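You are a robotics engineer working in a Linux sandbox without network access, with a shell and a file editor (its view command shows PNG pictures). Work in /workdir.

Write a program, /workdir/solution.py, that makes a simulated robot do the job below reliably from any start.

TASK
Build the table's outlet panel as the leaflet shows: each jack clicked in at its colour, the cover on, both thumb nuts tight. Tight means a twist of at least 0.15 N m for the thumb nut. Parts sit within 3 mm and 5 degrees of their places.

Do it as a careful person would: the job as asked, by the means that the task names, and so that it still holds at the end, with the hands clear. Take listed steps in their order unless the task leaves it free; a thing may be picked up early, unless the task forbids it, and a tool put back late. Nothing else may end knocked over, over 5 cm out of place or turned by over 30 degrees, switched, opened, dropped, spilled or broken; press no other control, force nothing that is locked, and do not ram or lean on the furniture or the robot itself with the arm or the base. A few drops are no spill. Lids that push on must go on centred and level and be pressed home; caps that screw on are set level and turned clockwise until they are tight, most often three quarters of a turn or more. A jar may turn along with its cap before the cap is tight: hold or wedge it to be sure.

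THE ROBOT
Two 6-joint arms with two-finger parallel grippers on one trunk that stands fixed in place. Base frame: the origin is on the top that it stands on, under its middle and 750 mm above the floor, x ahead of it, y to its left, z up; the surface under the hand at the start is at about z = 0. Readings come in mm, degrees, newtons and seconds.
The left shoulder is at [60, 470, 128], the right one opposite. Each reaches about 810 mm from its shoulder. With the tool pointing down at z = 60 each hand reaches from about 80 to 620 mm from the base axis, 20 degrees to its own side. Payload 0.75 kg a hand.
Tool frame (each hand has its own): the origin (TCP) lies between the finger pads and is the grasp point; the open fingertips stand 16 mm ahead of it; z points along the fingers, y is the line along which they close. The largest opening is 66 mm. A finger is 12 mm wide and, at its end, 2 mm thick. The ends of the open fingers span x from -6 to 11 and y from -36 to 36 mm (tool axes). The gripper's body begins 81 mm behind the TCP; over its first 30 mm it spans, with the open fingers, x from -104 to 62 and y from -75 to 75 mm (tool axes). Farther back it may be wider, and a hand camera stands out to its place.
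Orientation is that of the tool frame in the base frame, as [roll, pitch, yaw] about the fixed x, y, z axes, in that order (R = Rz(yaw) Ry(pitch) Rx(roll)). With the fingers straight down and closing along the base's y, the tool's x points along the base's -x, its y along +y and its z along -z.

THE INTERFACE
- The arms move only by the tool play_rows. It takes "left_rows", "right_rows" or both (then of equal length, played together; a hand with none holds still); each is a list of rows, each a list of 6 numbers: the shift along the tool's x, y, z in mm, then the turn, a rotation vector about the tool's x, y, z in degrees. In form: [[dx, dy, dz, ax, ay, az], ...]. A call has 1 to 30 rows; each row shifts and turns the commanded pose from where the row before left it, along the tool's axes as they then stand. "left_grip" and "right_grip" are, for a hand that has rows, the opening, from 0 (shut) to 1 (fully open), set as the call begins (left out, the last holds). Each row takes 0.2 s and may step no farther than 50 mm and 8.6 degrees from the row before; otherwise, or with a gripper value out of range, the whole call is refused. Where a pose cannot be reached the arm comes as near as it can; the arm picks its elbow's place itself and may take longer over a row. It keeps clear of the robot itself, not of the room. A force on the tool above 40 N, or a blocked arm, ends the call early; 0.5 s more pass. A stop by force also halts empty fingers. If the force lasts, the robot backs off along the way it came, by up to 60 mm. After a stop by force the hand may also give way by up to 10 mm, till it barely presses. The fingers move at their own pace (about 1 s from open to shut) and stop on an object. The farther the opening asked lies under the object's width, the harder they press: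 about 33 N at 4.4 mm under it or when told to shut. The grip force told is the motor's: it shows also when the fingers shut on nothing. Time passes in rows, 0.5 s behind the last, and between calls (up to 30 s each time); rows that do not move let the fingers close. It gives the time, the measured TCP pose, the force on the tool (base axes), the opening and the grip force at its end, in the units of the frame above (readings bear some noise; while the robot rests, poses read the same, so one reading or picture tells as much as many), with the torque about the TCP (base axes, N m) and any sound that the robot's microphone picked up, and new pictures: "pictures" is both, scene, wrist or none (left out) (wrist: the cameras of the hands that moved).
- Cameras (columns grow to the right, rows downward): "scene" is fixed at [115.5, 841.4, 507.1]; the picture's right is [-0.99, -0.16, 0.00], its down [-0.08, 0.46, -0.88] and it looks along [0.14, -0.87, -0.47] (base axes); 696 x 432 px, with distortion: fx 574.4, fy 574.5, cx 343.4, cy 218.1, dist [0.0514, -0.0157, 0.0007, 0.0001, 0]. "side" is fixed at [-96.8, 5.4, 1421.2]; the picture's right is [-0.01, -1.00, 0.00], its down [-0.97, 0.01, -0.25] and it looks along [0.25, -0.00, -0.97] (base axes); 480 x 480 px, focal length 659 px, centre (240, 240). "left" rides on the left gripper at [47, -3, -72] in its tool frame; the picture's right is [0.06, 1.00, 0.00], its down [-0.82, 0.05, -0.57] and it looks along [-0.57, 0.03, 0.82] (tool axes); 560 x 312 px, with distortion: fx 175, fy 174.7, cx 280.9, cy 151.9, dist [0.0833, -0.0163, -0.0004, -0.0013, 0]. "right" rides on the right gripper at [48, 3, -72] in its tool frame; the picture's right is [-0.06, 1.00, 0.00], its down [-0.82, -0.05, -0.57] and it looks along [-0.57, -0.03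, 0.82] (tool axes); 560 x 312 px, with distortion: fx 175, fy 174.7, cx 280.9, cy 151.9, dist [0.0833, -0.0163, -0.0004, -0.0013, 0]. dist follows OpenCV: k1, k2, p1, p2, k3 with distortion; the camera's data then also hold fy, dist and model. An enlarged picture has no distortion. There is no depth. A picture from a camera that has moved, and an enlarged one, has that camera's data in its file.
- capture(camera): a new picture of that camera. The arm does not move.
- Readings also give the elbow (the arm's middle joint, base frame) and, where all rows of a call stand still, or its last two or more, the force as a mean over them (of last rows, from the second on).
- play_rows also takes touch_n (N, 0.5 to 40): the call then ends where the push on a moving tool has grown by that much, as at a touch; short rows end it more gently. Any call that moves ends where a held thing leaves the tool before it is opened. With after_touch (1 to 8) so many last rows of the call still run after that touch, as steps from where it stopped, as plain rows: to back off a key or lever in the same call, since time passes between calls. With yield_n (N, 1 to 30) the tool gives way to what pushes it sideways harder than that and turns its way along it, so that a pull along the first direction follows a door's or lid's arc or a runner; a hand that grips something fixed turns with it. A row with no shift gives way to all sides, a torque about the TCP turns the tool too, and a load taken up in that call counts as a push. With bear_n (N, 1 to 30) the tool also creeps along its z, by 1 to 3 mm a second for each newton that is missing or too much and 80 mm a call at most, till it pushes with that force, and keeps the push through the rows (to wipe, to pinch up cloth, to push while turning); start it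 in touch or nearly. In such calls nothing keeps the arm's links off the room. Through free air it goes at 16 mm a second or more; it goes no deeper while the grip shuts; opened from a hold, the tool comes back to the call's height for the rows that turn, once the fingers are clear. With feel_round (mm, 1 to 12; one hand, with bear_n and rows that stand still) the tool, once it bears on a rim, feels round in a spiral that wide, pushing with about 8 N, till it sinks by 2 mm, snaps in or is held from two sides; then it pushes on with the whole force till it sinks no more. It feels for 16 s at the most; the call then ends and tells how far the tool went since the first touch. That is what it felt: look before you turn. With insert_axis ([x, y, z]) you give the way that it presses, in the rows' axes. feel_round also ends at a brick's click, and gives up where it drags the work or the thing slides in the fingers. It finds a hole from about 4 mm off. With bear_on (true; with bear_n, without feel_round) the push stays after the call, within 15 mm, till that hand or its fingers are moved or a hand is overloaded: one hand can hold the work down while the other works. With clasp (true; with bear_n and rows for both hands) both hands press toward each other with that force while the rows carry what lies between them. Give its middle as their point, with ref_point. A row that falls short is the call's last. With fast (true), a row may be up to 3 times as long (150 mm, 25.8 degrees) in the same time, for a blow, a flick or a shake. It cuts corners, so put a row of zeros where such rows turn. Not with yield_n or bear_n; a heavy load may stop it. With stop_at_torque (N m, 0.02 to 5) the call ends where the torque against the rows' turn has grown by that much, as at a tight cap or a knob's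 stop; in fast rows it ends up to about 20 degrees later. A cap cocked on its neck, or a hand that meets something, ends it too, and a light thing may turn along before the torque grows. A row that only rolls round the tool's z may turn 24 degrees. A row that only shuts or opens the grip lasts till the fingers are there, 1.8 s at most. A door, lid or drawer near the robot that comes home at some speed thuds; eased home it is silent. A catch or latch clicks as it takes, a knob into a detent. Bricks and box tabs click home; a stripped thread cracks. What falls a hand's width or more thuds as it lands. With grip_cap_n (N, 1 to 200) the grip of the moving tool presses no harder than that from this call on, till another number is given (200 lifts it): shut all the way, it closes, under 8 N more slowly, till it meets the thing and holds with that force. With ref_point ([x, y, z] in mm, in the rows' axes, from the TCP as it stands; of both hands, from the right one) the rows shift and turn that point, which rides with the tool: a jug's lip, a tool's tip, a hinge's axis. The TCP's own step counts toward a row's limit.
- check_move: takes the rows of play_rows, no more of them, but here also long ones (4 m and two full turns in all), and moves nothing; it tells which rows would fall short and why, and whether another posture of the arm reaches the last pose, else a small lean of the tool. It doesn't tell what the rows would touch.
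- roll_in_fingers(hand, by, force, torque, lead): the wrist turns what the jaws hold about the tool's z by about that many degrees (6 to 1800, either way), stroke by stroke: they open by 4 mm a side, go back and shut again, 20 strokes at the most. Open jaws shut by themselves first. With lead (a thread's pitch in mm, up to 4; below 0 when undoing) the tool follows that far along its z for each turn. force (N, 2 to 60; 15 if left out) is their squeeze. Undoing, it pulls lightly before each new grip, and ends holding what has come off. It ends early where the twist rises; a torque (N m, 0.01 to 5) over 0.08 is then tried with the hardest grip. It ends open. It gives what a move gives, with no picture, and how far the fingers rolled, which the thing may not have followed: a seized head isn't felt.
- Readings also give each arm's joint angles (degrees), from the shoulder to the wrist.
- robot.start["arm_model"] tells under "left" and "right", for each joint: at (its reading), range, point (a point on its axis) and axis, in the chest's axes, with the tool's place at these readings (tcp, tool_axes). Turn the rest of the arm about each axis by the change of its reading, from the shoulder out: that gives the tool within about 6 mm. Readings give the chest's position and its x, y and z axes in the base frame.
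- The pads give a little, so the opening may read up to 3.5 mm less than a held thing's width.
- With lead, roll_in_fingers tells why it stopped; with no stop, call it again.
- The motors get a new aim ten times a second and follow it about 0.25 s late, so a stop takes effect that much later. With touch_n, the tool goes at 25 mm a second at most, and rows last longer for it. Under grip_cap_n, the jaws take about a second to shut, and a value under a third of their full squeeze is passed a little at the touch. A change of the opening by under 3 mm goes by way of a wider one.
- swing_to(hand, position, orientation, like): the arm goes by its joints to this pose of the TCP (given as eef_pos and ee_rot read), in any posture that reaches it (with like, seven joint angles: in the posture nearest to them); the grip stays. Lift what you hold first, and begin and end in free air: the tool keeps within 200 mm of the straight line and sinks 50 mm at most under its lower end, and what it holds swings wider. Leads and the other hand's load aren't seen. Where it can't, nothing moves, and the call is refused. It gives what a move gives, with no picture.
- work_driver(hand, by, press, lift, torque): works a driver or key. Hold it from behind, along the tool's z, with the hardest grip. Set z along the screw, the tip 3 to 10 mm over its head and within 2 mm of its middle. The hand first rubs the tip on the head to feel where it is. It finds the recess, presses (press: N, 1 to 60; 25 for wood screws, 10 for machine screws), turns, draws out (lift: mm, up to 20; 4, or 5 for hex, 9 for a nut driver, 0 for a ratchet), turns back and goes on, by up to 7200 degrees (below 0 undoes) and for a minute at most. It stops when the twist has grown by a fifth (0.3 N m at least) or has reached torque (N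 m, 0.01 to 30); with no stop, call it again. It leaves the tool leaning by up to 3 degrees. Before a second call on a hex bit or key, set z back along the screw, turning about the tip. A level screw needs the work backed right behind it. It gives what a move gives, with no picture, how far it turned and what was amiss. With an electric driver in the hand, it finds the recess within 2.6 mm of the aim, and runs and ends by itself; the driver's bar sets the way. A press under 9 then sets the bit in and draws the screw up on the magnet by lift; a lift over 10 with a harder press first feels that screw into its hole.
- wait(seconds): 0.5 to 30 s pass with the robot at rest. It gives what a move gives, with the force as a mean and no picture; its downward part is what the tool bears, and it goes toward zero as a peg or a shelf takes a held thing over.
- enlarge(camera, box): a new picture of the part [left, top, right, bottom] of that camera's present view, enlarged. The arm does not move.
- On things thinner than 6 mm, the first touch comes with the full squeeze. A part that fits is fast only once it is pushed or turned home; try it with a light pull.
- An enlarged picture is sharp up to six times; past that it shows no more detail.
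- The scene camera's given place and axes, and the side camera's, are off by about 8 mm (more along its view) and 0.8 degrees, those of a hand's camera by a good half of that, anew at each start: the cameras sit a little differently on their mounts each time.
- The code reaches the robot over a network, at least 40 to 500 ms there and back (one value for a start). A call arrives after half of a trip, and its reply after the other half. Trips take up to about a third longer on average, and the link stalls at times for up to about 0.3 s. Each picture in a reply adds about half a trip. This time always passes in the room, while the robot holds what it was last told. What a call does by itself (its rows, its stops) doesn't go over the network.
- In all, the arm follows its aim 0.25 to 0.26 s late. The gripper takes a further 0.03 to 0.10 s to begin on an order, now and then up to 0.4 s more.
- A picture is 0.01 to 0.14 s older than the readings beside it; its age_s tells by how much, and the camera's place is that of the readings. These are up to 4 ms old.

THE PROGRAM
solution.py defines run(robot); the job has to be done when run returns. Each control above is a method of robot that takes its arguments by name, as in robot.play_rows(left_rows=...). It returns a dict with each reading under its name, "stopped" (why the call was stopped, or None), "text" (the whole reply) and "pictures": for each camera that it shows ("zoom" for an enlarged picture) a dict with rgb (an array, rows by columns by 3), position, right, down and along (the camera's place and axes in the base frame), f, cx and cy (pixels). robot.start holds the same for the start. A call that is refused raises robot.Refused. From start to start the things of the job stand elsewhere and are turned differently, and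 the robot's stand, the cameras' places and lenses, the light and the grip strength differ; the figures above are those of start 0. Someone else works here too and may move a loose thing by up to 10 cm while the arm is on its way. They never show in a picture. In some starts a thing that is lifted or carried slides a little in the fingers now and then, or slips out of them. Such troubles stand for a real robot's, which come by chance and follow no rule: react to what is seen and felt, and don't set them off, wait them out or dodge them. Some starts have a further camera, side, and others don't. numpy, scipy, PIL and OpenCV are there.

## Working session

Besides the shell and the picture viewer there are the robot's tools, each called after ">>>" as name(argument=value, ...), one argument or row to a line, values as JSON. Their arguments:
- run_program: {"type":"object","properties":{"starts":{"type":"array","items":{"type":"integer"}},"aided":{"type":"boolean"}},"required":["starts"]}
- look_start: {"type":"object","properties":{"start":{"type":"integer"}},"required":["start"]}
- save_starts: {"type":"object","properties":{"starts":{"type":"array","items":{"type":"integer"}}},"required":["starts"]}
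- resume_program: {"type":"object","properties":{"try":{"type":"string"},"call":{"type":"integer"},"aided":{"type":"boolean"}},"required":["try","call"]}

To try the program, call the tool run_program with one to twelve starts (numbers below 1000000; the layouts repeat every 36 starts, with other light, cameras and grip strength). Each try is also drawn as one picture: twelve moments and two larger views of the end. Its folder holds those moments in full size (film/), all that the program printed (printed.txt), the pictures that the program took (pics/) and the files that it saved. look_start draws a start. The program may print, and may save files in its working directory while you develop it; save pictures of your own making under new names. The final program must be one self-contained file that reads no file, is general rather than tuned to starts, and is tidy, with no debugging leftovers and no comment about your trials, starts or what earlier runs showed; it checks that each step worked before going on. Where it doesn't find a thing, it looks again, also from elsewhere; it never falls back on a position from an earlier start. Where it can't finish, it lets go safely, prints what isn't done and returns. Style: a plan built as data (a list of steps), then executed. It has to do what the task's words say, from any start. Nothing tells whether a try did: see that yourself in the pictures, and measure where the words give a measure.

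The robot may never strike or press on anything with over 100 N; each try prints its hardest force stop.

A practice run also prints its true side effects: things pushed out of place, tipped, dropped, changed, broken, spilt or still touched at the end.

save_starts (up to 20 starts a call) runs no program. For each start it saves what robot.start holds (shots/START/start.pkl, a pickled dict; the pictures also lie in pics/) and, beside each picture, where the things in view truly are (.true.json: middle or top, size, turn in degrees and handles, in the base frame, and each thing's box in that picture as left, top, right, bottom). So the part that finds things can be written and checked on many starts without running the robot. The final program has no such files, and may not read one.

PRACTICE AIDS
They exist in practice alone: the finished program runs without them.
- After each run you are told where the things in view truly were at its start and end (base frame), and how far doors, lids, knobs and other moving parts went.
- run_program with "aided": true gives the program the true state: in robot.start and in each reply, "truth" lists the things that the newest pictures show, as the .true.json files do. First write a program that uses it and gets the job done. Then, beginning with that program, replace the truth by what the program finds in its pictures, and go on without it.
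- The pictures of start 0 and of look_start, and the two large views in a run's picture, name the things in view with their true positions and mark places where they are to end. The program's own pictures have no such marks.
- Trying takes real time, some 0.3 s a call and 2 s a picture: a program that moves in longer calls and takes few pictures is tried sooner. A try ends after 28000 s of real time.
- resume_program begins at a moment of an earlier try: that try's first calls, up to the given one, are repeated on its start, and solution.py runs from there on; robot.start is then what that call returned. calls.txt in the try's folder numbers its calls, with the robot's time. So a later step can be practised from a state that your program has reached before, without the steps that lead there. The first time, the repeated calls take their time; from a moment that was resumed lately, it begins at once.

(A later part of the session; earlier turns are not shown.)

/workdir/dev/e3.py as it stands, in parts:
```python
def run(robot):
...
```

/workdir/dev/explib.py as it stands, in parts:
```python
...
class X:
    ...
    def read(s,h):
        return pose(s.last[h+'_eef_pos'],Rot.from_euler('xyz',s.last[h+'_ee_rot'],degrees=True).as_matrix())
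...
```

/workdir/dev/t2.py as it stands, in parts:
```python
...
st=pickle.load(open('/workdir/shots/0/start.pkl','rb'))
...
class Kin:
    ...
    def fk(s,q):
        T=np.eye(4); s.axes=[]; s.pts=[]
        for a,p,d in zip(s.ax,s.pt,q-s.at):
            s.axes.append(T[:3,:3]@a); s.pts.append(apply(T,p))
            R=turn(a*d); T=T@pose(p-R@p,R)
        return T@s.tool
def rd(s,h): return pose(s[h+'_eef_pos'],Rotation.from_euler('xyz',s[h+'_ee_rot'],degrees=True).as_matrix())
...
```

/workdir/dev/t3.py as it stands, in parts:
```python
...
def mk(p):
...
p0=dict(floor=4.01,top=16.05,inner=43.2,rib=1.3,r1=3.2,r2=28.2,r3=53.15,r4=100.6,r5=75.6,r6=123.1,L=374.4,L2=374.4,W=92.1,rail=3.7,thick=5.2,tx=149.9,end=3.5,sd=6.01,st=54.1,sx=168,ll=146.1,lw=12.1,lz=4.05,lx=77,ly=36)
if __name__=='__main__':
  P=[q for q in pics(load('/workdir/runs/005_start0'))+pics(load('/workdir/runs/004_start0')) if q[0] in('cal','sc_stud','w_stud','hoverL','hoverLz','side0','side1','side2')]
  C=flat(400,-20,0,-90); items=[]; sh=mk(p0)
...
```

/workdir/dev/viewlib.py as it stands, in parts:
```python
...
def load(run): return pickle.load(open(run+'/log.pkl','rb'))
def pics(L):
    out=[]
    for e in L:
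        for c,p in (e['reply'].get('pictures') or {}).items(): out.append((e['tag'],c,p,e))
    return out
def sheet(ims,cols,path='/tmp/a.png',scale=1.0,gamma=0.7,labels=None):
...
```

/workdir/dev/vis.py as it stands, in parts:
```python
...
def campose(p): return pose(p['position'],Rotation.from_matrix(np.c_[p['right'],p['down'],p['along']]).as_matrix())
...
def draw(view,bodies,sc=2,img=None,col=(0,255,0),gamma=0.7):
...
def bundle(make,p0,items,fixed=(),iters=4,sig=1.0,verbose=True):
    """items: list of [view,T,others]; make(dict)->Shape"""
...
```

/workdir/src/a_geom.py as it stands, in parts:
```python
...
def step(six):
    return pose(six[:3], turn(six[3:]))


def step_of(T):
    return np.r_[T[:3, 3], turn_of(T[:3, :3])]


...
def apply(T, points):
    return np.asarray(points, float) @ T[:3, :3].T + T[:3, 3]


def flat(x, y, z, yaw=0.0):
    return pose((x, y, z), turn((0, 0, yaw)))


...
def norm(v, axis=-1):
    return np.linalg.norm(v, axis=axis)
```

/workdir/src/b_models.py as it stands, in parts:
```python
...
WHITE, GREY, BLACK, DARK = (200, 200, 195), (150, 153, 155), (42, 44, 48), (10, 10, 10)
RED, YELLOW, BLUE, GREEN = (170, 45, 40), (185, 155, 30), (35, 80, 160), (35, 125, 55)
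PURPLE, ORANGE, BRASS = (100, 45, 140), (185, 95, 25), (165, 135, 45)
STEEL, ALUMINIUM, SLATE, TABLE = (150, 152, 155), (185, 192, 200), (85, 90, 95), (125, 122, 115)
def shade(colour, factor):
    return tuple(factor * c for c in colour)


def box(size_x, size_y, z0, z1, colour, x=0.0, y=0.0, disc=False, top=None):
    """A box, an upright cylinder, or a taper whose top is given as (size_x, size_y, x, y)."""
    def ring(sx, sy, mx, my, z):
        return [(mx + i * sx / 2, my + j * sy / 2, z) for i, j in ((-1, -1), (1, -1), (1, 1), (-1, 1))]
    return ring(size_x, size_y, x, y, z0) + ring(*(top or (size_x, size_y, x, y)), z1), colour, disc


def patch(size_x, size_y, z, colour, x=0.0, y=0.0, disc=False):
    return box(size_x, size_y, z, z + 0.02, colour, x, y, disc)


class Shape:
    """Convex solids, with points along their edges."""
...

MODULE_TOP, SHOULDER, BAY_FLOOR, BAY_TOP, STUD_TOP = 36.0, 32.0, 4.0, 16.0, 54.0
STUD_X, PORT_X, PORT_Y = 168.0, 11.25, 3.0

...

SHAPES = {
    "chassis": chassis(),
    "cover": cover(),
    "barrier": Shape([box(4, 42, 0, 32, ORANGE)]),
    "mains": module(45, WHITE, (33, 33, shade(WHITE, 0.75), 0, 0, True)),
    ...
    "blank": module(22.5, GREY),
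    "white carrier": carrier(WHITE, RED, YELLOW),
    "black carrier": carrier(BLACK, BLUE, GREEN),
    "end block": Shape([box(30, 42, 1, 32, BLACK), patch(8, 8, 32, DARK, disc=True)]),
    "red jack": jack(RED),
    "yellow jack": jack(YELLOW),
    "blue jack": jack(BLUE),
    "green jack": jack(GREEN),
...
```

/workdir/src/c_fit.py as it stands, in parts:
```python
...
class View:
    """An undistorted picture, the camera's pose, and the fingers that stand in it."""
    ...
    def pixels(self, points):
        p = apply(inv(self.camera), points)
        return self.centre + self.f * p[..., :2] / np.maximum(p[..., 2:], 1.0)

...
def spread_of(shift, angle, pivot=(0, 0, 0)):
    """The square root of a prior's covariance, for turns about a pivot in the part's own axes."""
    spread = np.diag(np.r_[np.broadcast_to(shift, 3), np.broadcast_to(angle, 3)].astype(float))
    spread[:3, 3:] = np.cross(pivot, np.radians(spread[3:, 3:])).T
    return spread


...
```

View /tmp/a.png

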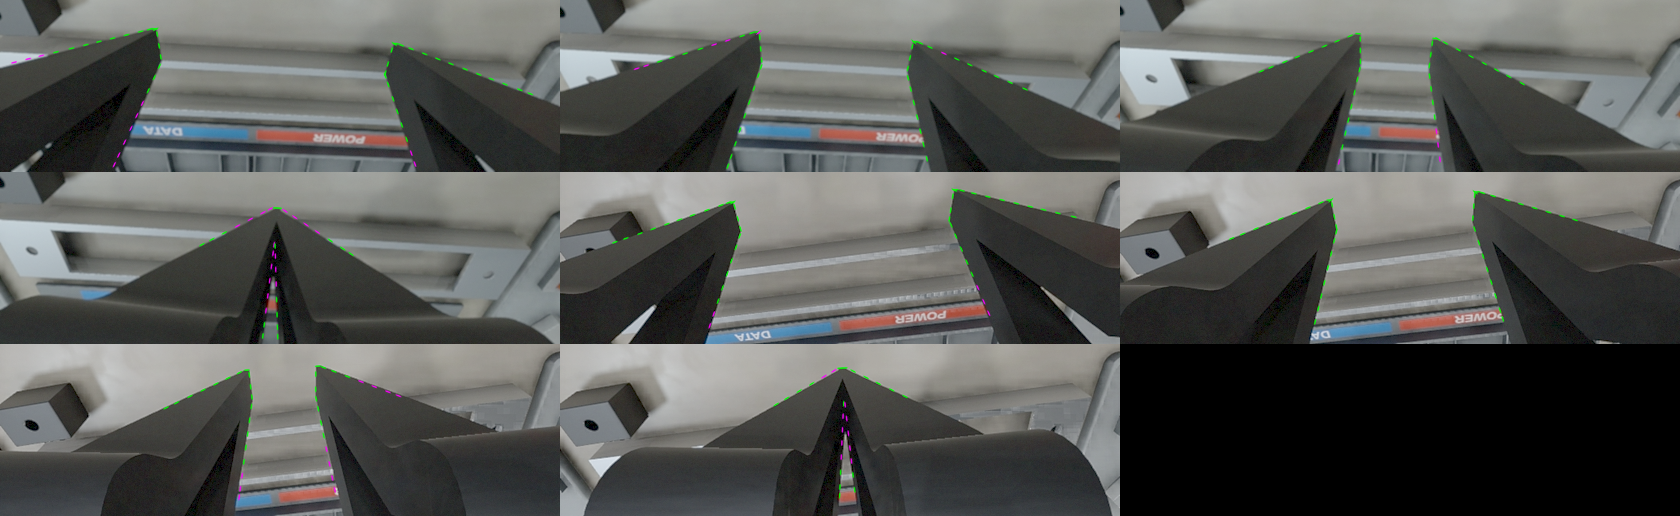

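```bash
cd /workdir/dev; python3 - <<'EOF'
s=open('/workdir/src/b_models.py').read()
s=s.replace('''SHAPES = {''','''def fingers(opening, whole=True):
    """The two fingers in the tool's frame: their tapered ends, and if whole their knuckles too."""
    solids = []
    for s in (-1, 1):
        solids.append(box(28.9, 13.3, -24, FINGER_TIP, DARK, FINGER_X, s * (opening / 2 + 8.85),
                          top=(10.2, 1.2, FINGER_X, s * (opening / 2 + 0.6))))
        if whole:
            solids.append(box(46, 20, -55, -24, DARK, FINGER_X, s * (opening / 2 + 13),
                              top=(32, 18, FINGER_X, s * (opening / 2 + 11))))
    shape = Shape(solids)
    ends = shape.points[:, 2] > -19.5
    shape.points, shape.tangents, shape.run = shape.points[ends], shape.tangents[ends], shape.run[ends]
    return shape


SHAPES = {''')
s=s.replace("STUD_X, PORT_X","FINGER_TIP, FINGER_X = 16.0, 2.5\nSTUD_X, PORT_X")
open('/workdir/src/b_models.py','w').write(s)
EOF
cat > t7.py <<'EOF'
from t3 import *
from t2 import rd
FX={'left':np.array([2.36-2.5,-1.71,-2.96,-0.29,-0.08,0.21]),'right':np.array([1.76-2.5,0.43,7.32,0.21,0.78,0.04])}
def mkview(t,p,e):
    h='left' if norm(np.array(e['state']['left_eef_pos'])-p['position'])<100 else 'right'
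    if t[:2] in('sc','si'): return View(p,campose(p)),h
    return View(p,campose(p),[(fingers(e['state'][h+'_opening']),rd(e['state'],h)@step(FX[h]))]),h
if __name__=='__main__':
  L=load('/workdir/runs/006_start0')
  p0.update(floor=4.3,top=16.1,inner=43.3,rib=1.39,r2=28.1,L2=374.6,rail=3.8,thick=5.4,tx=150.1,sd=5.7,st=53.5,sx=168.3,lz=4.4)
  P=[q for q in pics(L)+pics(load('/workdir/runs/005_start0'))[:30]+pics(load('/workdir/runs/004_start0')) if q[0] in('cal','rep','sc_stud','w_stud','hoverLz','side0','side1','side2') and q[1]=='zoom']
  C=flat(400,-20,0,-90); items=[]; sh=mk(p0)
  for t,c,p,e in P:
    v,h=mkview(t,p,e)
    piv=apply(inv(C),v.camera[:3,3])
    T,q,info=fit(v,sh,C,spread_of(5,2.5,piv) if t[0]!='s' else spread_of(8,.5,piv),searches=3)
    if t[0]=='s':
        T=C@step([20.3,-5,0,0,0,0]) if 'side' in t else T
        T,q,info=fit(v,sh,T,spread_of([2,3,1],.5),searches=3)
    if q>.62: items.append([v,T,[],t,h,e])
  its=[i[:3] for i in items]; print(len(its))
  p=bundle(mk,p0,its,fixed=['L'],iters=5)
  sh=mk(p); out=[]
  for a,i in zip(its,items):
    if i[3] in('cal','rep','w_stud','hoverLz'):
        T,q,info=fit(a[0],sh,a[1],spread_of(3,2),searches=0)
        out.append((i[4],i[3],C,inv(a[0].camera)@T,info,i[5]['state']))
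  pickle.dump(out,open('/tmp/cal.pkl','wb'))
EOF
python3 t7.py
cat > t8.py <<'EOF'
from t7 import *
P=pics(load('/workdir/runs/005_start0'))
TR={'mains':(543,322,0,-81),'wcar':(387,261,5,64),'video':(452,313,5,-106),'bcar':(139,112,0,36),'fuse':(163,190,0,130),'blank':(218,239,0,-10),'charger':(222,321,0,55),'barrier':(300,230,5,-90),'end':(245,-172,0,2),'jr':(300,-351,5,-90),'jy':(272,-262,5,-147),'jb':(217,-386,0,95),'nut':(372,-355,5,0),'cend':(303,-12,0,-90)}
NM={'wcar':'white carrier','bcar':'black carrier','end':'end block','jr':'red jack','jy':'yellow jack','jb':'blue jack','cend':'cover'}
def mod(p,w,c,*marks):
    return Shape([box(w-2*p['ch'],p['D']-2*p['ch'],0,p['cz'],shade(c,.6),top=(w,p['D'],0,0)),box(w,p['D'],p['cz'],p['sh'],c),box(w,p['D2'],p['sh'],p['H'],c)]+[patch(sx,sy,p['H']+0.03*i,*r) for i,(sx,sy,*r) in enumerate(marks)])
def car(p,c,l,r): return mod(p,p['W'],c,*[(p['pw'],p['pd'],shade(c,.45),x*p['px'],p['py']) for x in(-1,1)],(p['lw'],p['ld'],l,-p['px'],p['ly']),(p['lw'],p['ld'],r,p['px'],p['ly']))
def jk(p,c): return Shape([box(p['w'],p['d'],1,p['h'],c),patch(p['pw'],p['pd'],p['h'],shade(c,.3),0,p['py'])],0.7)
base=dict(D=42,D2=38,sh=32,H=36.3,ch=1,cz=1)
MK={'mains':(lambda p:mod(p,p['W'],WHITE,(p['r'],p['r'],shade(WHITE,.75),0,0,True)),dict(W=45,r=33)),
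'wcar':(lambda p:car(p,WHITE,RED,YELLOW),dict(W=45,pw=16,pd=18,px=10.5,py=3,lw=16,ld=7,ly=-13)),
'bcar':(lambda p:car(p,BLACK,BLUE,GREEN),dict(W=45,pw=16,pd=18,px=10.5,py=3,lw=16,ld=7,ly=-13)),
'video':(lambda p:mod(p,p['W'],PURPLE,(p['a'],p['b'],DARK,0,p['y'])),dict(W=22.5,a=6,b=15,y=0)),
'fuse':(lambda p:mod(p,p['W'],RED,(p['a'],p['a'],shade(SLATE,.7),0,p['y'],True)),dict(W=22.5,a=15,y=0)),
'blank':(lambda p:mod(p,p['W'],GREY),dict(W=22.5)),
'charger':(lambda p:mod(p,p['W'],BLACK,*[(p['a'],p['b'],DARK,0,s*p['y']) for s in(-1,1)]),dict(W=22.5,a=13,b=6,y=8))}
if __name__=='__main__':
  ims=[];out=[]
  for n,tr in TR.items():
    its=[]
    sh=SHAPES[NM.get(n,n)]
    if n in MK: mkk,p0=MK[n][0],{**base,**MK[n][1]}
    elif n[0]=='j': mkk,p0=(lambda p:jk(p,{'r':RED,'y':YELLOW,'b':BLUE}[n[1]])),dict(w=15,d=17,h=26,pw=11.7,pd=9,py=0)
    elif n=='end': mkk,p0=(lambda p:Shape([box(p['W'],p['D'],1,p['H'],BLACK),patch(p['a'],p['a'],p['H'],DARK,p['x'],0,True)])),dict(W=30,D=42,H=32,a=8,x=0)
    elif n=='nut': mkk,p0=(lambda p:Shape([box(p['W'],p['W'],0,p['H'],BRASS,disc=True),patch(p['a'],p['a'],p['H'],DARK,0,0,True)])),dict(W=22,H=10,a=6.5)
    else: mkk=None
    if mkk: sh=mkk(p0)
    for t,c,p,e in P:
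        if t not in('w_'+n,'sc_'+n): continue
        v,h=mkview(t,p,e); C=flat(*tr); piv=apply(inv(C),v.camera[:3,3])
        if t[0]=='s': T=C; sp=spread_of([9,9,.3],[.5,.5,1])
        else:
            T=v.camera@step([0,0,0,0,0,0])@inv(v.camera)@C; sp=spread_of([7,7,5],[2,2,3],(0,0,20))
        T,q,info=max((fit(v,sh,T@step([dx,dy,0,0,0,0]),sp*.6,searches=3) for dx in(-8,0,8) for dy in(-8,0,8)),key=lambda r:r[1])
        its.append([v,T,[],.3,t,h,e]); print(t,round(q,2),end=' ')
    if mkk: sh=mkk(bundle(mkk,p0,its,fixed=['D','ch','d','H' if n=='end' else '','h'],sig=.7))
    for i in its:
        im=draw(i[0],[(sh,i[1])],2); c=i[0].pixels(apply(i[1],[0,150 *0,18]) if n!='cend' else apply(i[1],[-165,0,18])).astype(int)*2
        im=np.pad(im,((300,300),(300,300),(0,0))); k=300 if i[4][0]=='s' else 200
        ims.append(cv2.resize(im[c[1]+300-k:c[1]+300+k,c[0]+300-k:c[0]+300+k],(300,300),interpolation=cv2.INTER_AREA))
        if i[4][0]=='w' and n!='nut':
            T,q,info=fit(i[0],sh,i[1],spread_of(3,2),searches=0); out.append((i[5],n,flat(*tr),inv(i[0].camera)@T,info,i[6]['state']))
  sheet(ims,6,gamma=1); pickle.dump(out,open('/tmp/cal2.pkl','wb'))
EOF
python3 t8.py
```

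```text
57
rms 0.30 floor=4.83(0.05) top=15.96(0.05) inner=43.32(0.02) rib=1.45(0.01) r1=3.15(0.01) r2=28.14(0.02) r3=53.16(0.03) r4=100.82(0.03) r5=75.69(0.03) r6=123.13(0.04) L2=374.66(0.09) W=91.49(0.03) rail=3.85(0.01) thick=5.53(0.02) tx=150.17(0.03) end=3.48(0.03) sd=5.76(0.03) st=52.52(0.09) sx=168.35(0.04) ll=146.03(0.96) lw=12.10(1.00) lz=4.52(0.88) lx=77.15(0.82) ly=36.00(1.00)
sc_mains 0.71 w_mains 0.67 rms 0.30 D2=37.59(0.09) sh=31.43(0.12) H=36.20(0.12) cz=0.94(0.07) W=45.17(0.11) r=33.49(0.15)
sc_wcar 0.64 w_wcar 0.5 rms 0.33 D2=37.09(0.08) sh=31.75(0.10) H=36.92(0.10) cz=1.73(0.05) W=44.92(0.08) pw=16.22(0.06) pd=18.41(0.07) px=11.03(0.03) py=2.94(0.04) lw=16.09(0.09) ld=7.11(0.06) ly=-12.70(0.05)
sc_video 0.54 w_video 0.77 rms 0.29 D2=37.12(0.10) sh=31.95(0.39) H=36.93(0.39) cz=0.34(0.40) W=22.46(0.06) a=6.34(0.08) b=15.42(0.12) y=0.02(0.07)
sc_bcar 0.49 w_bcar 0.72 rms 0.40 D2=37.43(0.10) sh=33.00(0.11) H=37.82(0.10) cz=1.94(0.12) W=45.24(0.09) pw=16.46(0.07) pd=18.58(0.08) px=11.04(0.04) py=2.91(0.05) lw=16.11(0.12) ld=7.17(0.07) ly=-13.18(0.06)
sc_fuse 0.69 w_fuse 0.85 rms 0.30 D2=37.28(0.11) sh=31.95(0.14) H=37.04(0.14) cz=0.98(0.06) W=22.16(0.06) a=15.12(0.09) y=-0.29(0.07)
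sc_blank 0.61 w_blank 0.77 rms 0.36 D2=37.00(0.15) sh=32.54(0.39) H=36.45(0.39) cz=0.33(0.41) W=22.23(0.07)
sc_charger 0.71 w_charger 0.82 rms 0.30 D2=37.06(0.08) sh=31.92(0.39) H=36.97(0.39) cz=0.27(0.40) W=22.45(0.05) a=13.53(0.08) b=6.09(0.05) y=8.10(0.03)
sc_barrier 0.7 w_barrier 0.95 w_end 0.78 rms 0.21 W=29.63(0.00) a=9.35(0.11) x=-0.00(0.09)
w_jr 0.74 rms 0.27 w=15.32(0.16) pw=12.06(0.19) pd=8.34(0.16) py=0.07(0.10)
w_jy 0.77 rms 0.41 w=14.80(0.18) pw=11.75(0.22) pd=8.26(0.15) py=0.25(0.10)
w_jb 0.71 rms 0.25 w=15.25(0.14) pw=11.96(0.18) pd=8.28(0.16) py=-0.02(0.10)
w_nut 0.77 rms 0.31 W=22.21(0.31) H=10.37(0.45) a=6.62(0.13)
w_cend 0.65 
```

View /tmp/a.png

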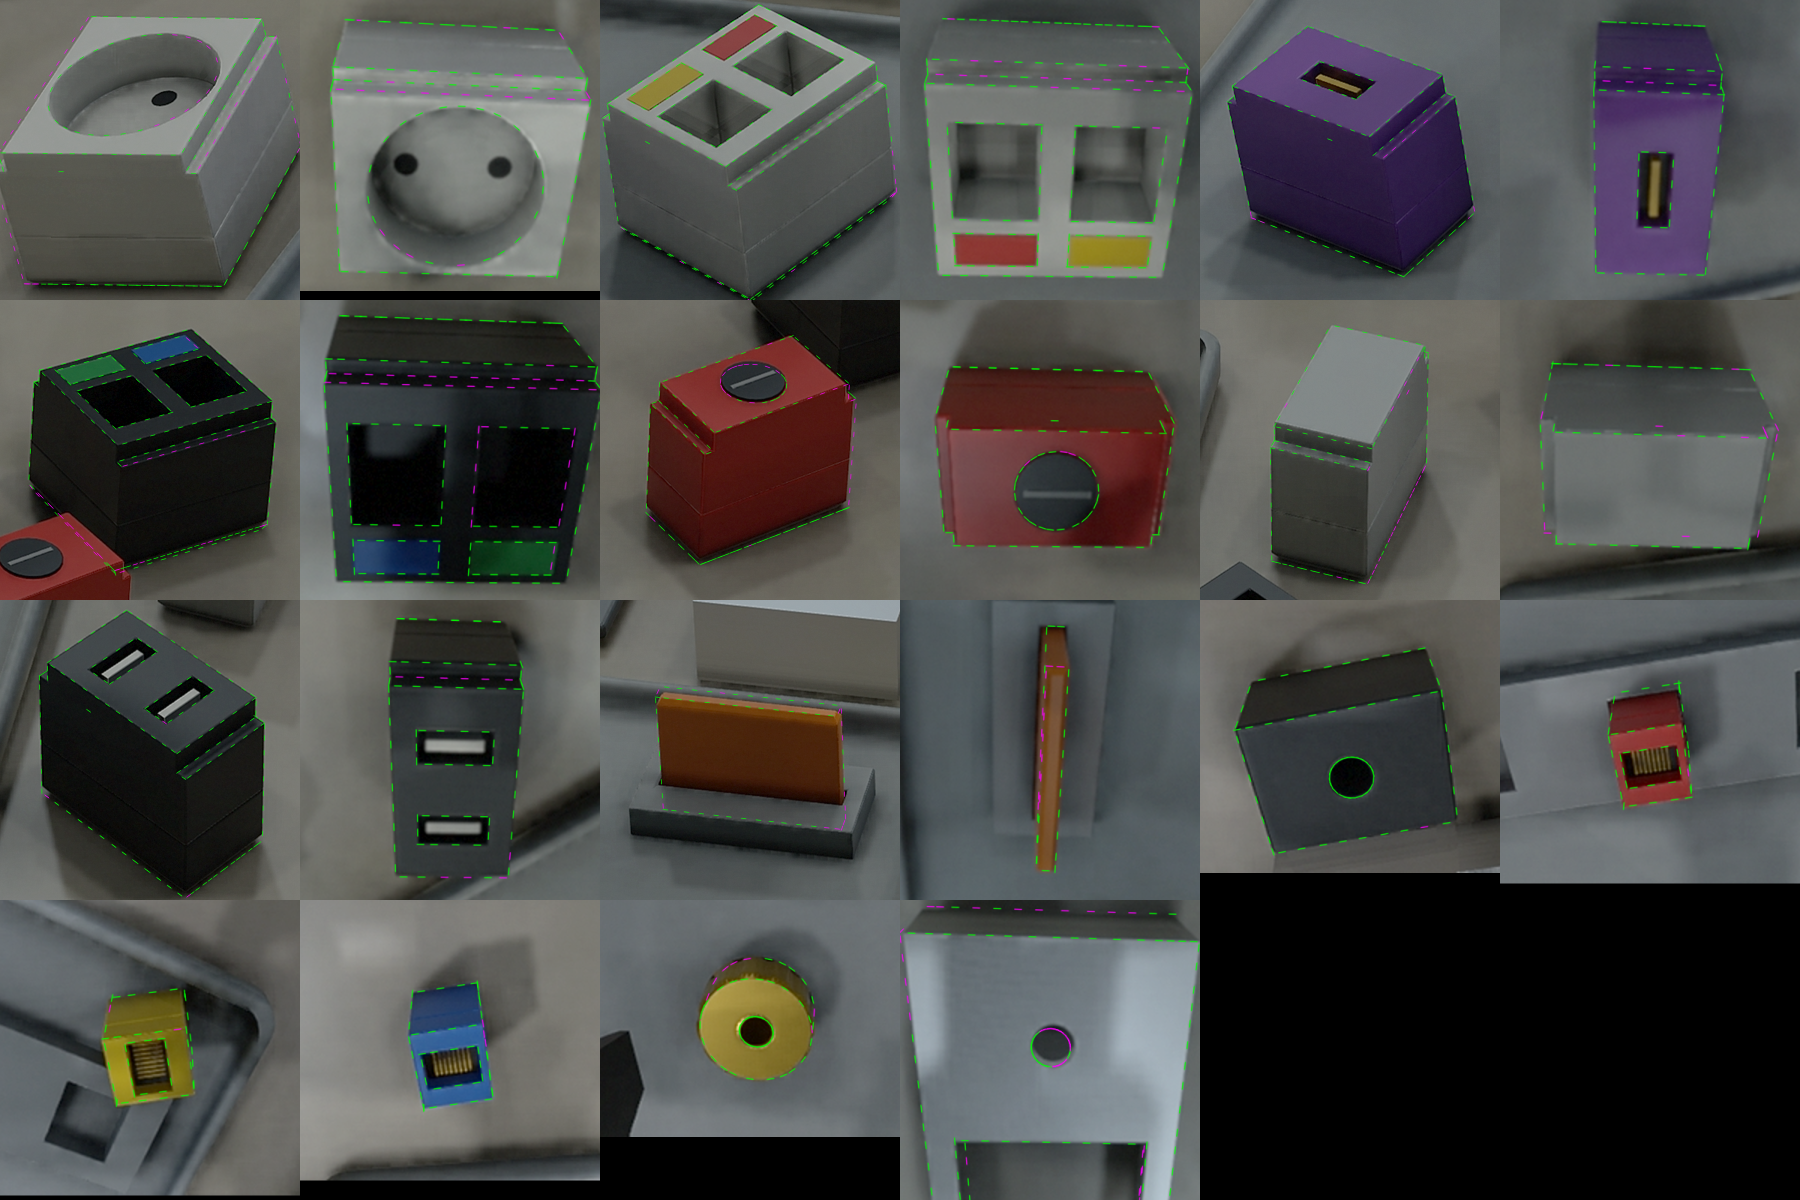

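```bash
cd /workdir/dev; python3 - <<'EOF'
s=open('/workdir/src/b_models.py').read()
a=s.index('MODULE_TOP, SHOULDER'); b=s.index('def fingers(')
s=s[:a]+'''MODULE_TOP, SHOULDER, BAY_FLOOR, BAY_TOP, STUD_TOP = 36.5, 32.0, 4.0, 16.0, 54.0
FINGER_TIP, FINGER_X = 16.0, 2.5
STUD_X, PORT_X, PORT_Y = 168.35, 11.0, 2.95


def block(size_x, size_y, height, colour):
    """A box with a chamfered foot."""
    return [box(size_x - 2, size_y - 2, 0, 1, shade(colour, 0.6), top=(size_x, size_y, 0, 0)),
            box(size_x, size_y, 1, height, colour)]


def module(width, colour, *marks):
    return Shape(block(width, 42, SHOULDER, colour) + [box(width, 37.2, SHOULDER, MODULE_TOP, colour)]
                 + [patch(sx, sy, MODULE_TOP, *rest) for sx, sy, *rest in marks])


def carrier(colour, left, right):
    ports = [(16.2, 18.3, shade(colour, 0.45), x, PORT_Y) for x in (-PORT_X, PORT_X)]
    return module(45, colour, *ports, (16, 7, left, -PORT_X, -12.9), (16, 7, right, PORT_X, -12.9))


def jack(colour):
    return Shape(block(15, 17, 26, colour) + [patch(11.9, 8.3, 26, shade(colour, 0.3))], 0.7)


def chassis():
    ribs = [box(1.4, 43.3, BAY_FLOOR, BAY_TOP, SLATE, x)
            for x in (-100.7, -53.15, -28.15, -3.18, 3.18, 28.15, 75.65, 123.15)]
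    solids = [box(374.5, 91.6, 0, BAY_FLOOR + 0.4, shade(SLATE, 0.85))] + ribs
    for s, colour in ((-1, (190, 75, 70)), (1, (60, 120, 185))):
        solids += [box(374.6, 3.85, BAY_FLOOR, BAY_TOP, SLATE, 0, s * 23.575),
                   box(5.5, 43.3, BAY_FLOOR, BAY_TOP, SLATE, s * 150.15),
                   box(3.5, 43.3, BAY_FLOOR, BAY_TOP, SLATE, s * 185.55),
                   box(5.8, 5.8, BAY_FLOOR, STUD_TOP - 0.7, STEEL, s * STUD_X, disc=True),
                   patch(146.1, 12, BAY_FLOOR + 0.45, colour, s * 77.15, -35.93)]
    return Shape(solids, 2.0)


def cover():
    solids = []
    for s in (-1, 1):
        solids += [box(374.5, 5.9, 20, 24, ALUMINIUM, 0, s * 22.3),
                   box(374.5, 3.6, 0, 20, ALUMINIUM, 0, s * 23.45),
                   box(38.8, 38.7, 20, 24, ALUMINIUM, s * 167.85),
                   box(3.3, 43.3, 0, 20, ALUMINIUM, s * 185.6),
                   patch(7.5, 7.5, 24, shade(ALUMINIUM, 0.3), s * STUD_X, disc=True)]
    return Shape(solids, 2.0)


'''+s[b:]
a=s.index('    "barrier": Shape')
s=s[:a]+'''    "barrier": Shape([box(4, 41.8, 0.2, 31.8, ORANGE)]),
    "mains": module(45, WHITE, (33.5, 33.5, shade(WHITE, 0.75), 0, 0, True)),
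    "fuse": module(22.4, RED, (15, 15, shade(SLATE, 0.7), 0, 0, True)),
    "charger": module(22.4, BLACK, (13.5, 6.1, DARK, 0, -8.1), (13.5, 6.1, DARK, 0, 8.1)),
    "video": module(22.4, PURPLE, (6.3, 15.4, DARK)),
    "blank": module(22.4, GREY),
    "white carrier": carrier(WHITE, RED, YELLOW),
    "black carrier": carrier(BLACK, BLUE, GREEN),
    "end block": Shape(block(29.8, 41.8, 32, BLACK) + [patch(9.2, 9.2, 32, DARK, disc=True)]),
    "red jack": jack(RED),
    "yellow jack": jack(YELLOW),
    "blue jack": jack(BLUE),
    "green jack": jack(GREEN),
    "nut": Shape([box(22, 22, 0, 10, BRASS, disc=True), patch(6.6, 6.6, 10, DARK, disc=True)]),
}


'''
open('/workdir/src/b_models.py','w').write(s)
EOF
cat > t9.py <<'EOF'
from t7 import *
from t8 import TR,NM
C=flat(400,-20,0,-90); out=[]
for t,c,p,e in pics(load('/workdir/runs/006_start0'))+pics(load('/workdir/runs/005_start0')):
    if c!='zoom' or not(t in('cal','w_stud') or t[2:] in TR and t[0]=='w' and t!='w_nut' or t=='rep' and len(out)%26==0): continue
    v,h=mkview(t,p,e)
    if t[2:] in TR:
        B=flat(*TR[t[2:]]); sh=SHAPES[NM.get(t[2:],t[2:])]
        T,q,info=max((fit(v,sh,B@step([dx,dy,0,0,0,0]),spread_of([5,5,4],[2,2,2],(0,0,20)),searches=3) for dx in(-8,0,8) for dy in(-8,0,8)),key=lambda r:r[1])
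    else:
        B=C; sh=SHAPES['chassis']; T,q,info=fit(v,sh,C,spread_of(5,2.5,apply(inv(C),v.camera[:3,3])),searches=3)
    T,q,info=fit(v,sh,T,spread_of(5,5),searches=0)
    if q>.6: out.append((h,t,B,inv(v.camera)@T,info,e['state']))
pickle.dump(out,open('/tmp/cal.pkl','wb'))
EOF
python3 t9.py
cat > t10.py <<'EOF'
from t2 import *
from t7 import FX
out=pickle.load(open('/tmp/cal.pkl','rb'))
for h in('left','right'):
    K=Kin(st,h); X0=inv(step(FX[h]))@inv(rd(st,h))@campose(st['pictures'][h])
    D=[]
    for c,t,B,M,info,s in out:
        if c!=h: continue
        qq=np.array(s[h+'_joint angles'])[J]; T=rd(s,h)
        q=least_squares(lambda q:np.r_[step_of(inv(K.fk(q))@T)*[1,1,1,1,1,1],(q-qq)*1],qq).x
        cov=np.linalg.inv(info+np.eye(6)*1e-3)*4+np.diag([.1,.1,.1,.02,.02,.02])+(np.diag([.3,.3,0,0,0,.1]) if t[0]=='w' else 0)
        K.fk(q); w=np.array(K.pts); ax=np.array(K.axes); tip=K.fk(q)[:3,3]
        cg=[(w[1]+w[2])/2,(w[2]+w[4])/2,(w[4]+tip)/2]; m=[1.5,1.3,1.]
        tq=np.zeros(6)
        for j,ks in((1,(0,1,2)),(2,(1,2)),(3,(2,)),(4,(2,))): tq[j]=sum(np.cross(cg[k]-w[j],[0,0,-9.81*m[k]])@ax[j] for k in ks)/1000
        D.append((q,B,M,np.linalg.cholesky(np.linalg.inv(cov)).T,t,tq))
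    def res(p,mode,raw=False):
        o=[]
        for q,B,M,W,t,tq in D:
            d=p[:6].copy()
            if mode&1: d[1:5]+=p[12:16]*(tq-D[0][5])[1:5]
            if mode&2: d+=p[16:22]*(q-D[0][0])/100
            E=K.fk(q+d)@step(p[6:12])@X0@M
            r=step_of(inv(E)@B); o.append(r if not raw else np.r_[(inv(B)@K.fk(q+d)@step(p[6:12]))[:3,3]-(inv(E)@K.fk(q+d)@step(p[6:12]))[:3,3],r[3:]]) ; 
            if not raw: o[-1]=W@r
        return np.array(o) if raw else np.r_[np.ravel(o),p[:6]/3,p[6:9]/3,p[9:12]/.4,p[12:]/3]
    for mode in (0,1,2,3):
        r=least_squares(res,np.zeros(22),args=(mode,),loss='soft_l1'); R=res(r.x,mode,True); print(h,mode,round(r.cost,1),r.x[:12],r.x[12:16],r.x[16:],R.std(0))
        if mode==1:
            for d,x in zip(D,R):
                if d[4][0]=='w': print('   ',d[4],d[5][1:3],x)
EOF
python3 t10.py
```

```text
left 0 140.3 [ 2.04  0.61  0.05 -4.41 -1.66  2.72  0.91 -0.39 -0.89 -0.41 -0.25 -0.04] [0. 0. 0. 0.] [0. 0. 0. 0. 0. 0.] [1.37 1.73 1.87 0.75 0.72 0.12]
left 1 121.2 [ 2.06  0.46  0.38 -4.44 -1.91  2.77  0.77 -0.39 -0.68 -0.45 -0.12 -0.04] [ 0.05  0.34 -0.27 -0.46] [0. 0. 0. 0. 0. 0.] [1.32 1.69 1.51 0.76 0.64 0.13]
    w_mains [10.86  4.72] [ 2.15  2.34 -4.73  0.36 -0.32  0.11]
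    w_wcar [7.68 4.42] [ 0.93 -1.92 -2.17  0.02  0.4  -0.09]
    w_video [8.57 4.5 ] [ 0.8   3.48 -3.86  0.21 -0.78  0.16]
    w_bcar [7.09 4.33] [ 2.89  1.66  0.11  0.16 -0.03  0.34]
    w_fuse [5.1  4.22] [ 0.23 -3.62 -0.44 -0.24 -0.18  0.25]
    w_blank [4.66 4.21] [ 2.75  3.32 -0.42  0.15 -0.16  0.06]
    w_charger [2.76 4.25] [ 3.61 -2.74 -0.38  0.25  0.36 -0.  ]
    w_barrier [6.29 4.31] [ 0.56  1.43 -5.12 -2.35 -2.26  0.02]
    w_stud [9.85 4.73] [ 0.65  0.79  0.58  0.17 -0.28  0.08]
    w_cend [8.09 4.39] [-1.37 -0.67 -0.31 -1.7   0.05 -0.3 ]
left 2 125.0 [ 2.07  0.42  0.81 -4.44 -2.32  2.79  0.64 -0.49 -2.89 -0.45 -0.08 -0.04] [-0. -0. -0. -0.] [ 0.47 -0.16 -0.67  1.72  0.21  0.02] [1.22 1.75 1.6  0.75 0.63 0.16]
left 3 119.7 [ 2.08  0.44  0.49 -4.44 -2.01  2.78  0.75 -0.45 -1.07 -0.46 -0.11 -0.04] [ 0.08  0.25 -0.28 -0.29] [ 0.45 -0.47 -0.12  0.4   0.16  0.01] [1.23 1.68 1.5  0.76 0.63 0.15]
right 0 170.6 [-0.13 -0.31  0.39  1.76 -0.86  3.8  -0.65  0.09  3.75  0.33  0.35  0.04] [0. 0. 0. 0.] [0. 0. 0. 0. 0. 0.] [1.97 1.57 3.72 0.85 0.93 0.28]
right 1 136.2 [-0.1  -0.76  0.67  1.79 -0.95  3.85 -0.29  0.07  6.11  0.3   0.22  0.04] [ 0.14 -0.23  1.45  0.85] [0. 0. 0. 0. 0. 0.] [1.68 1.48 3.18 0.95 0.93 0.28]
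    w_end [6.75 4.3 ] [ 1.74 -2.16 -2.11  0.16  0.02  0.21]
    w_jr [4.18 4.22] [ 3.64 -1.55 -6.02 -3.33 -3.49 -1.22]
    w_jy [5.07 4.23] [-1.98  0.42 -6.24 -0.85 -0.34  0.3 ]
    w_jb [1.45 4.28] [-0.05 -1.87 -6.17  0.65  0.07 -0.15]
right 2 135.4 [-0.11 -0.85  0.7   1.81 -0.98  3.81 -0.12 -0.08  6.83  0.24  0.18  0.04] [-0.  0.  0.  0.] [ 1.04  0.82 -0.39 -2.05 -1.04 -0.05] [1.73 1.47 3.49 0.89 0.9  0.24]
right 3 133.7 [-0.11 -0.69  0.31  1.82 -0.67  3.83 -0.24 -0.02  7.33  0.26  0.22  0.04] [ 0.19 -0.24  0.53  0.71] [ 0.82 -0.31  0.13 -1.58 -0.51 -0.03] [1.76 1.49 3.08 0.94 0.92 0.25]
```

```bash
cd /workdir; ls -la . src dev runs; wc -l src/* dev/*.py
```

```text
.:
total 40
drwxr-xr-x  8 agent agent 4096 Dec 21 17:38 .
drwxr-xr-x 22 root  root  4096 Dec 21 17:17 ..
drwxr-xr-x  2 agent agent 4096 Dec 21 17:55 dev
drwxr-xr-x  2 agent agent 4096 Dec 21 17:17 pics
drwxr-xr-x  7 agent agent 4096 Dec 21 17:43 runs
drwxr-xr-x 20 agent agent 4096 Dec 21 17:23 shots
-rw-r--r--  1 agent agent 3638 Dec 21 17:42 solution.py
drwxr-xr-x  2 agent agent 4096 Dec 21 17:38 src
drwxr-xr-x  3 agent agent 4096 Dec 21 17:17 start0

dev:
total 76
drwxr-xr-x 2 agent agent 4096 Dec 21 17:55 .
drwxr-xr-x 8 agent agent 4096 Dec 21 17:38 ..
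-rw-r--r-- 1 agent agent 1057 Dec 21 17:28 e1.py
-rw-r--r-- 1 agent agent 1739 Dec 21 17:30 e2.py
-rw-r--r-- 1 agent agent 1672 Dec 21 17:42 e3.py
-rw-r--r-- 1 agent agent 1966 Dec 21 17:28 explib.py
-rw-r--r-- 1 agent agent 1154 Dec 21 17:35 m1.py
-rw-r--r-- 1 agent agent  766 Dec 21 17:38 t1.py
-rw-r--r-- 1 agent agent 1742 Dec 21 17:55 t10.py
-rw-r--r-- 1 agent agent 2055 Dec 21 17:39 t2.py
-rw-r--r-- 1 agent agent 2022 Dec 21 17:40 t3.py
-rw-r--r-- 1 agent agent 1450 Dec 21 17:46 t4.py
-rw-r--r-- 1 agent agent 1005 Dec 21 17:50 t5.py
-rw-r--r-- 1 agent agent 1978 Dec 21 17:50 t6.py
-rw-r--r-- 1 agent agent 1569 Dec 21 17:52 t7.py
-rw-r--r-- 1 agent agent 3608 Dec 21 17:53 t8.py
-rw-r--r-- 1 agent agent  835 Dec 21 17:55 t9.py
-rw-r--r-- 1 agent agent  963 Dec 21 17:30 viewlib.py
-rw-r--r-- 1 agent agent 3139 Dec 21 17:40 vis.py

runs:
total 28
drwxr-xr-x 7 agent agent 4096 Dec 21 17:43 .
drwxr-xr-x 8 agent agent 4096 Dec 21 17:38 ..
drwxr-xr-x 3 agent agent 4096 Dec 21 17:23 002_start1
drwxr-xr-x 4 agent agent 4096 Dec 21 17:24 003_start0
drwxr-xr-x 4 agent agent 4096 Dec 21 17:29 004_start0
drwxr-xr-x 4 agent agent 4096 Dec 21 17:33 005_start0
drwxr-xr-x 4 agent agent 4096 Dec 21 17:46 006_start0

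src:
total 36
drwxr-xr-x 2 agent agent 4096 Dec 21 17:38 .
drwxr-xr-x 8 agent agent 4096 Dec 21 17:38 ..
-rw-r--r-- 1 agent agent 1299 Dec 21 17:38 a_geom.py
-rw-r--r-- 1 agent agent 8645 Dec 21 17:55 b_models.py
-rw-r--r-- 1 agent agent 8948 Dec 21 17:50 c_fit.py
   65 src/a_geom.py
  175 src/b_models.py
  163 src/c_fit.py
   22 dev/e1.py
   28 dev/e2.py
   32 dev/e3.py
   39 dev/explib.py
   25 dev/m1.py
   16 dev/t1.py
   31 dev/t10.py
   40 dev/t2.py
   32 dev/t3.py
   26 dev/t4.py
   28 dev/t5.py
   37 dev/t6.py
   28 dev/t7.py
   43 dev/t8.py
   14 dev/t9.py
   19 dev/viewlib.py
   50 dev/vis.py
  913 total
```

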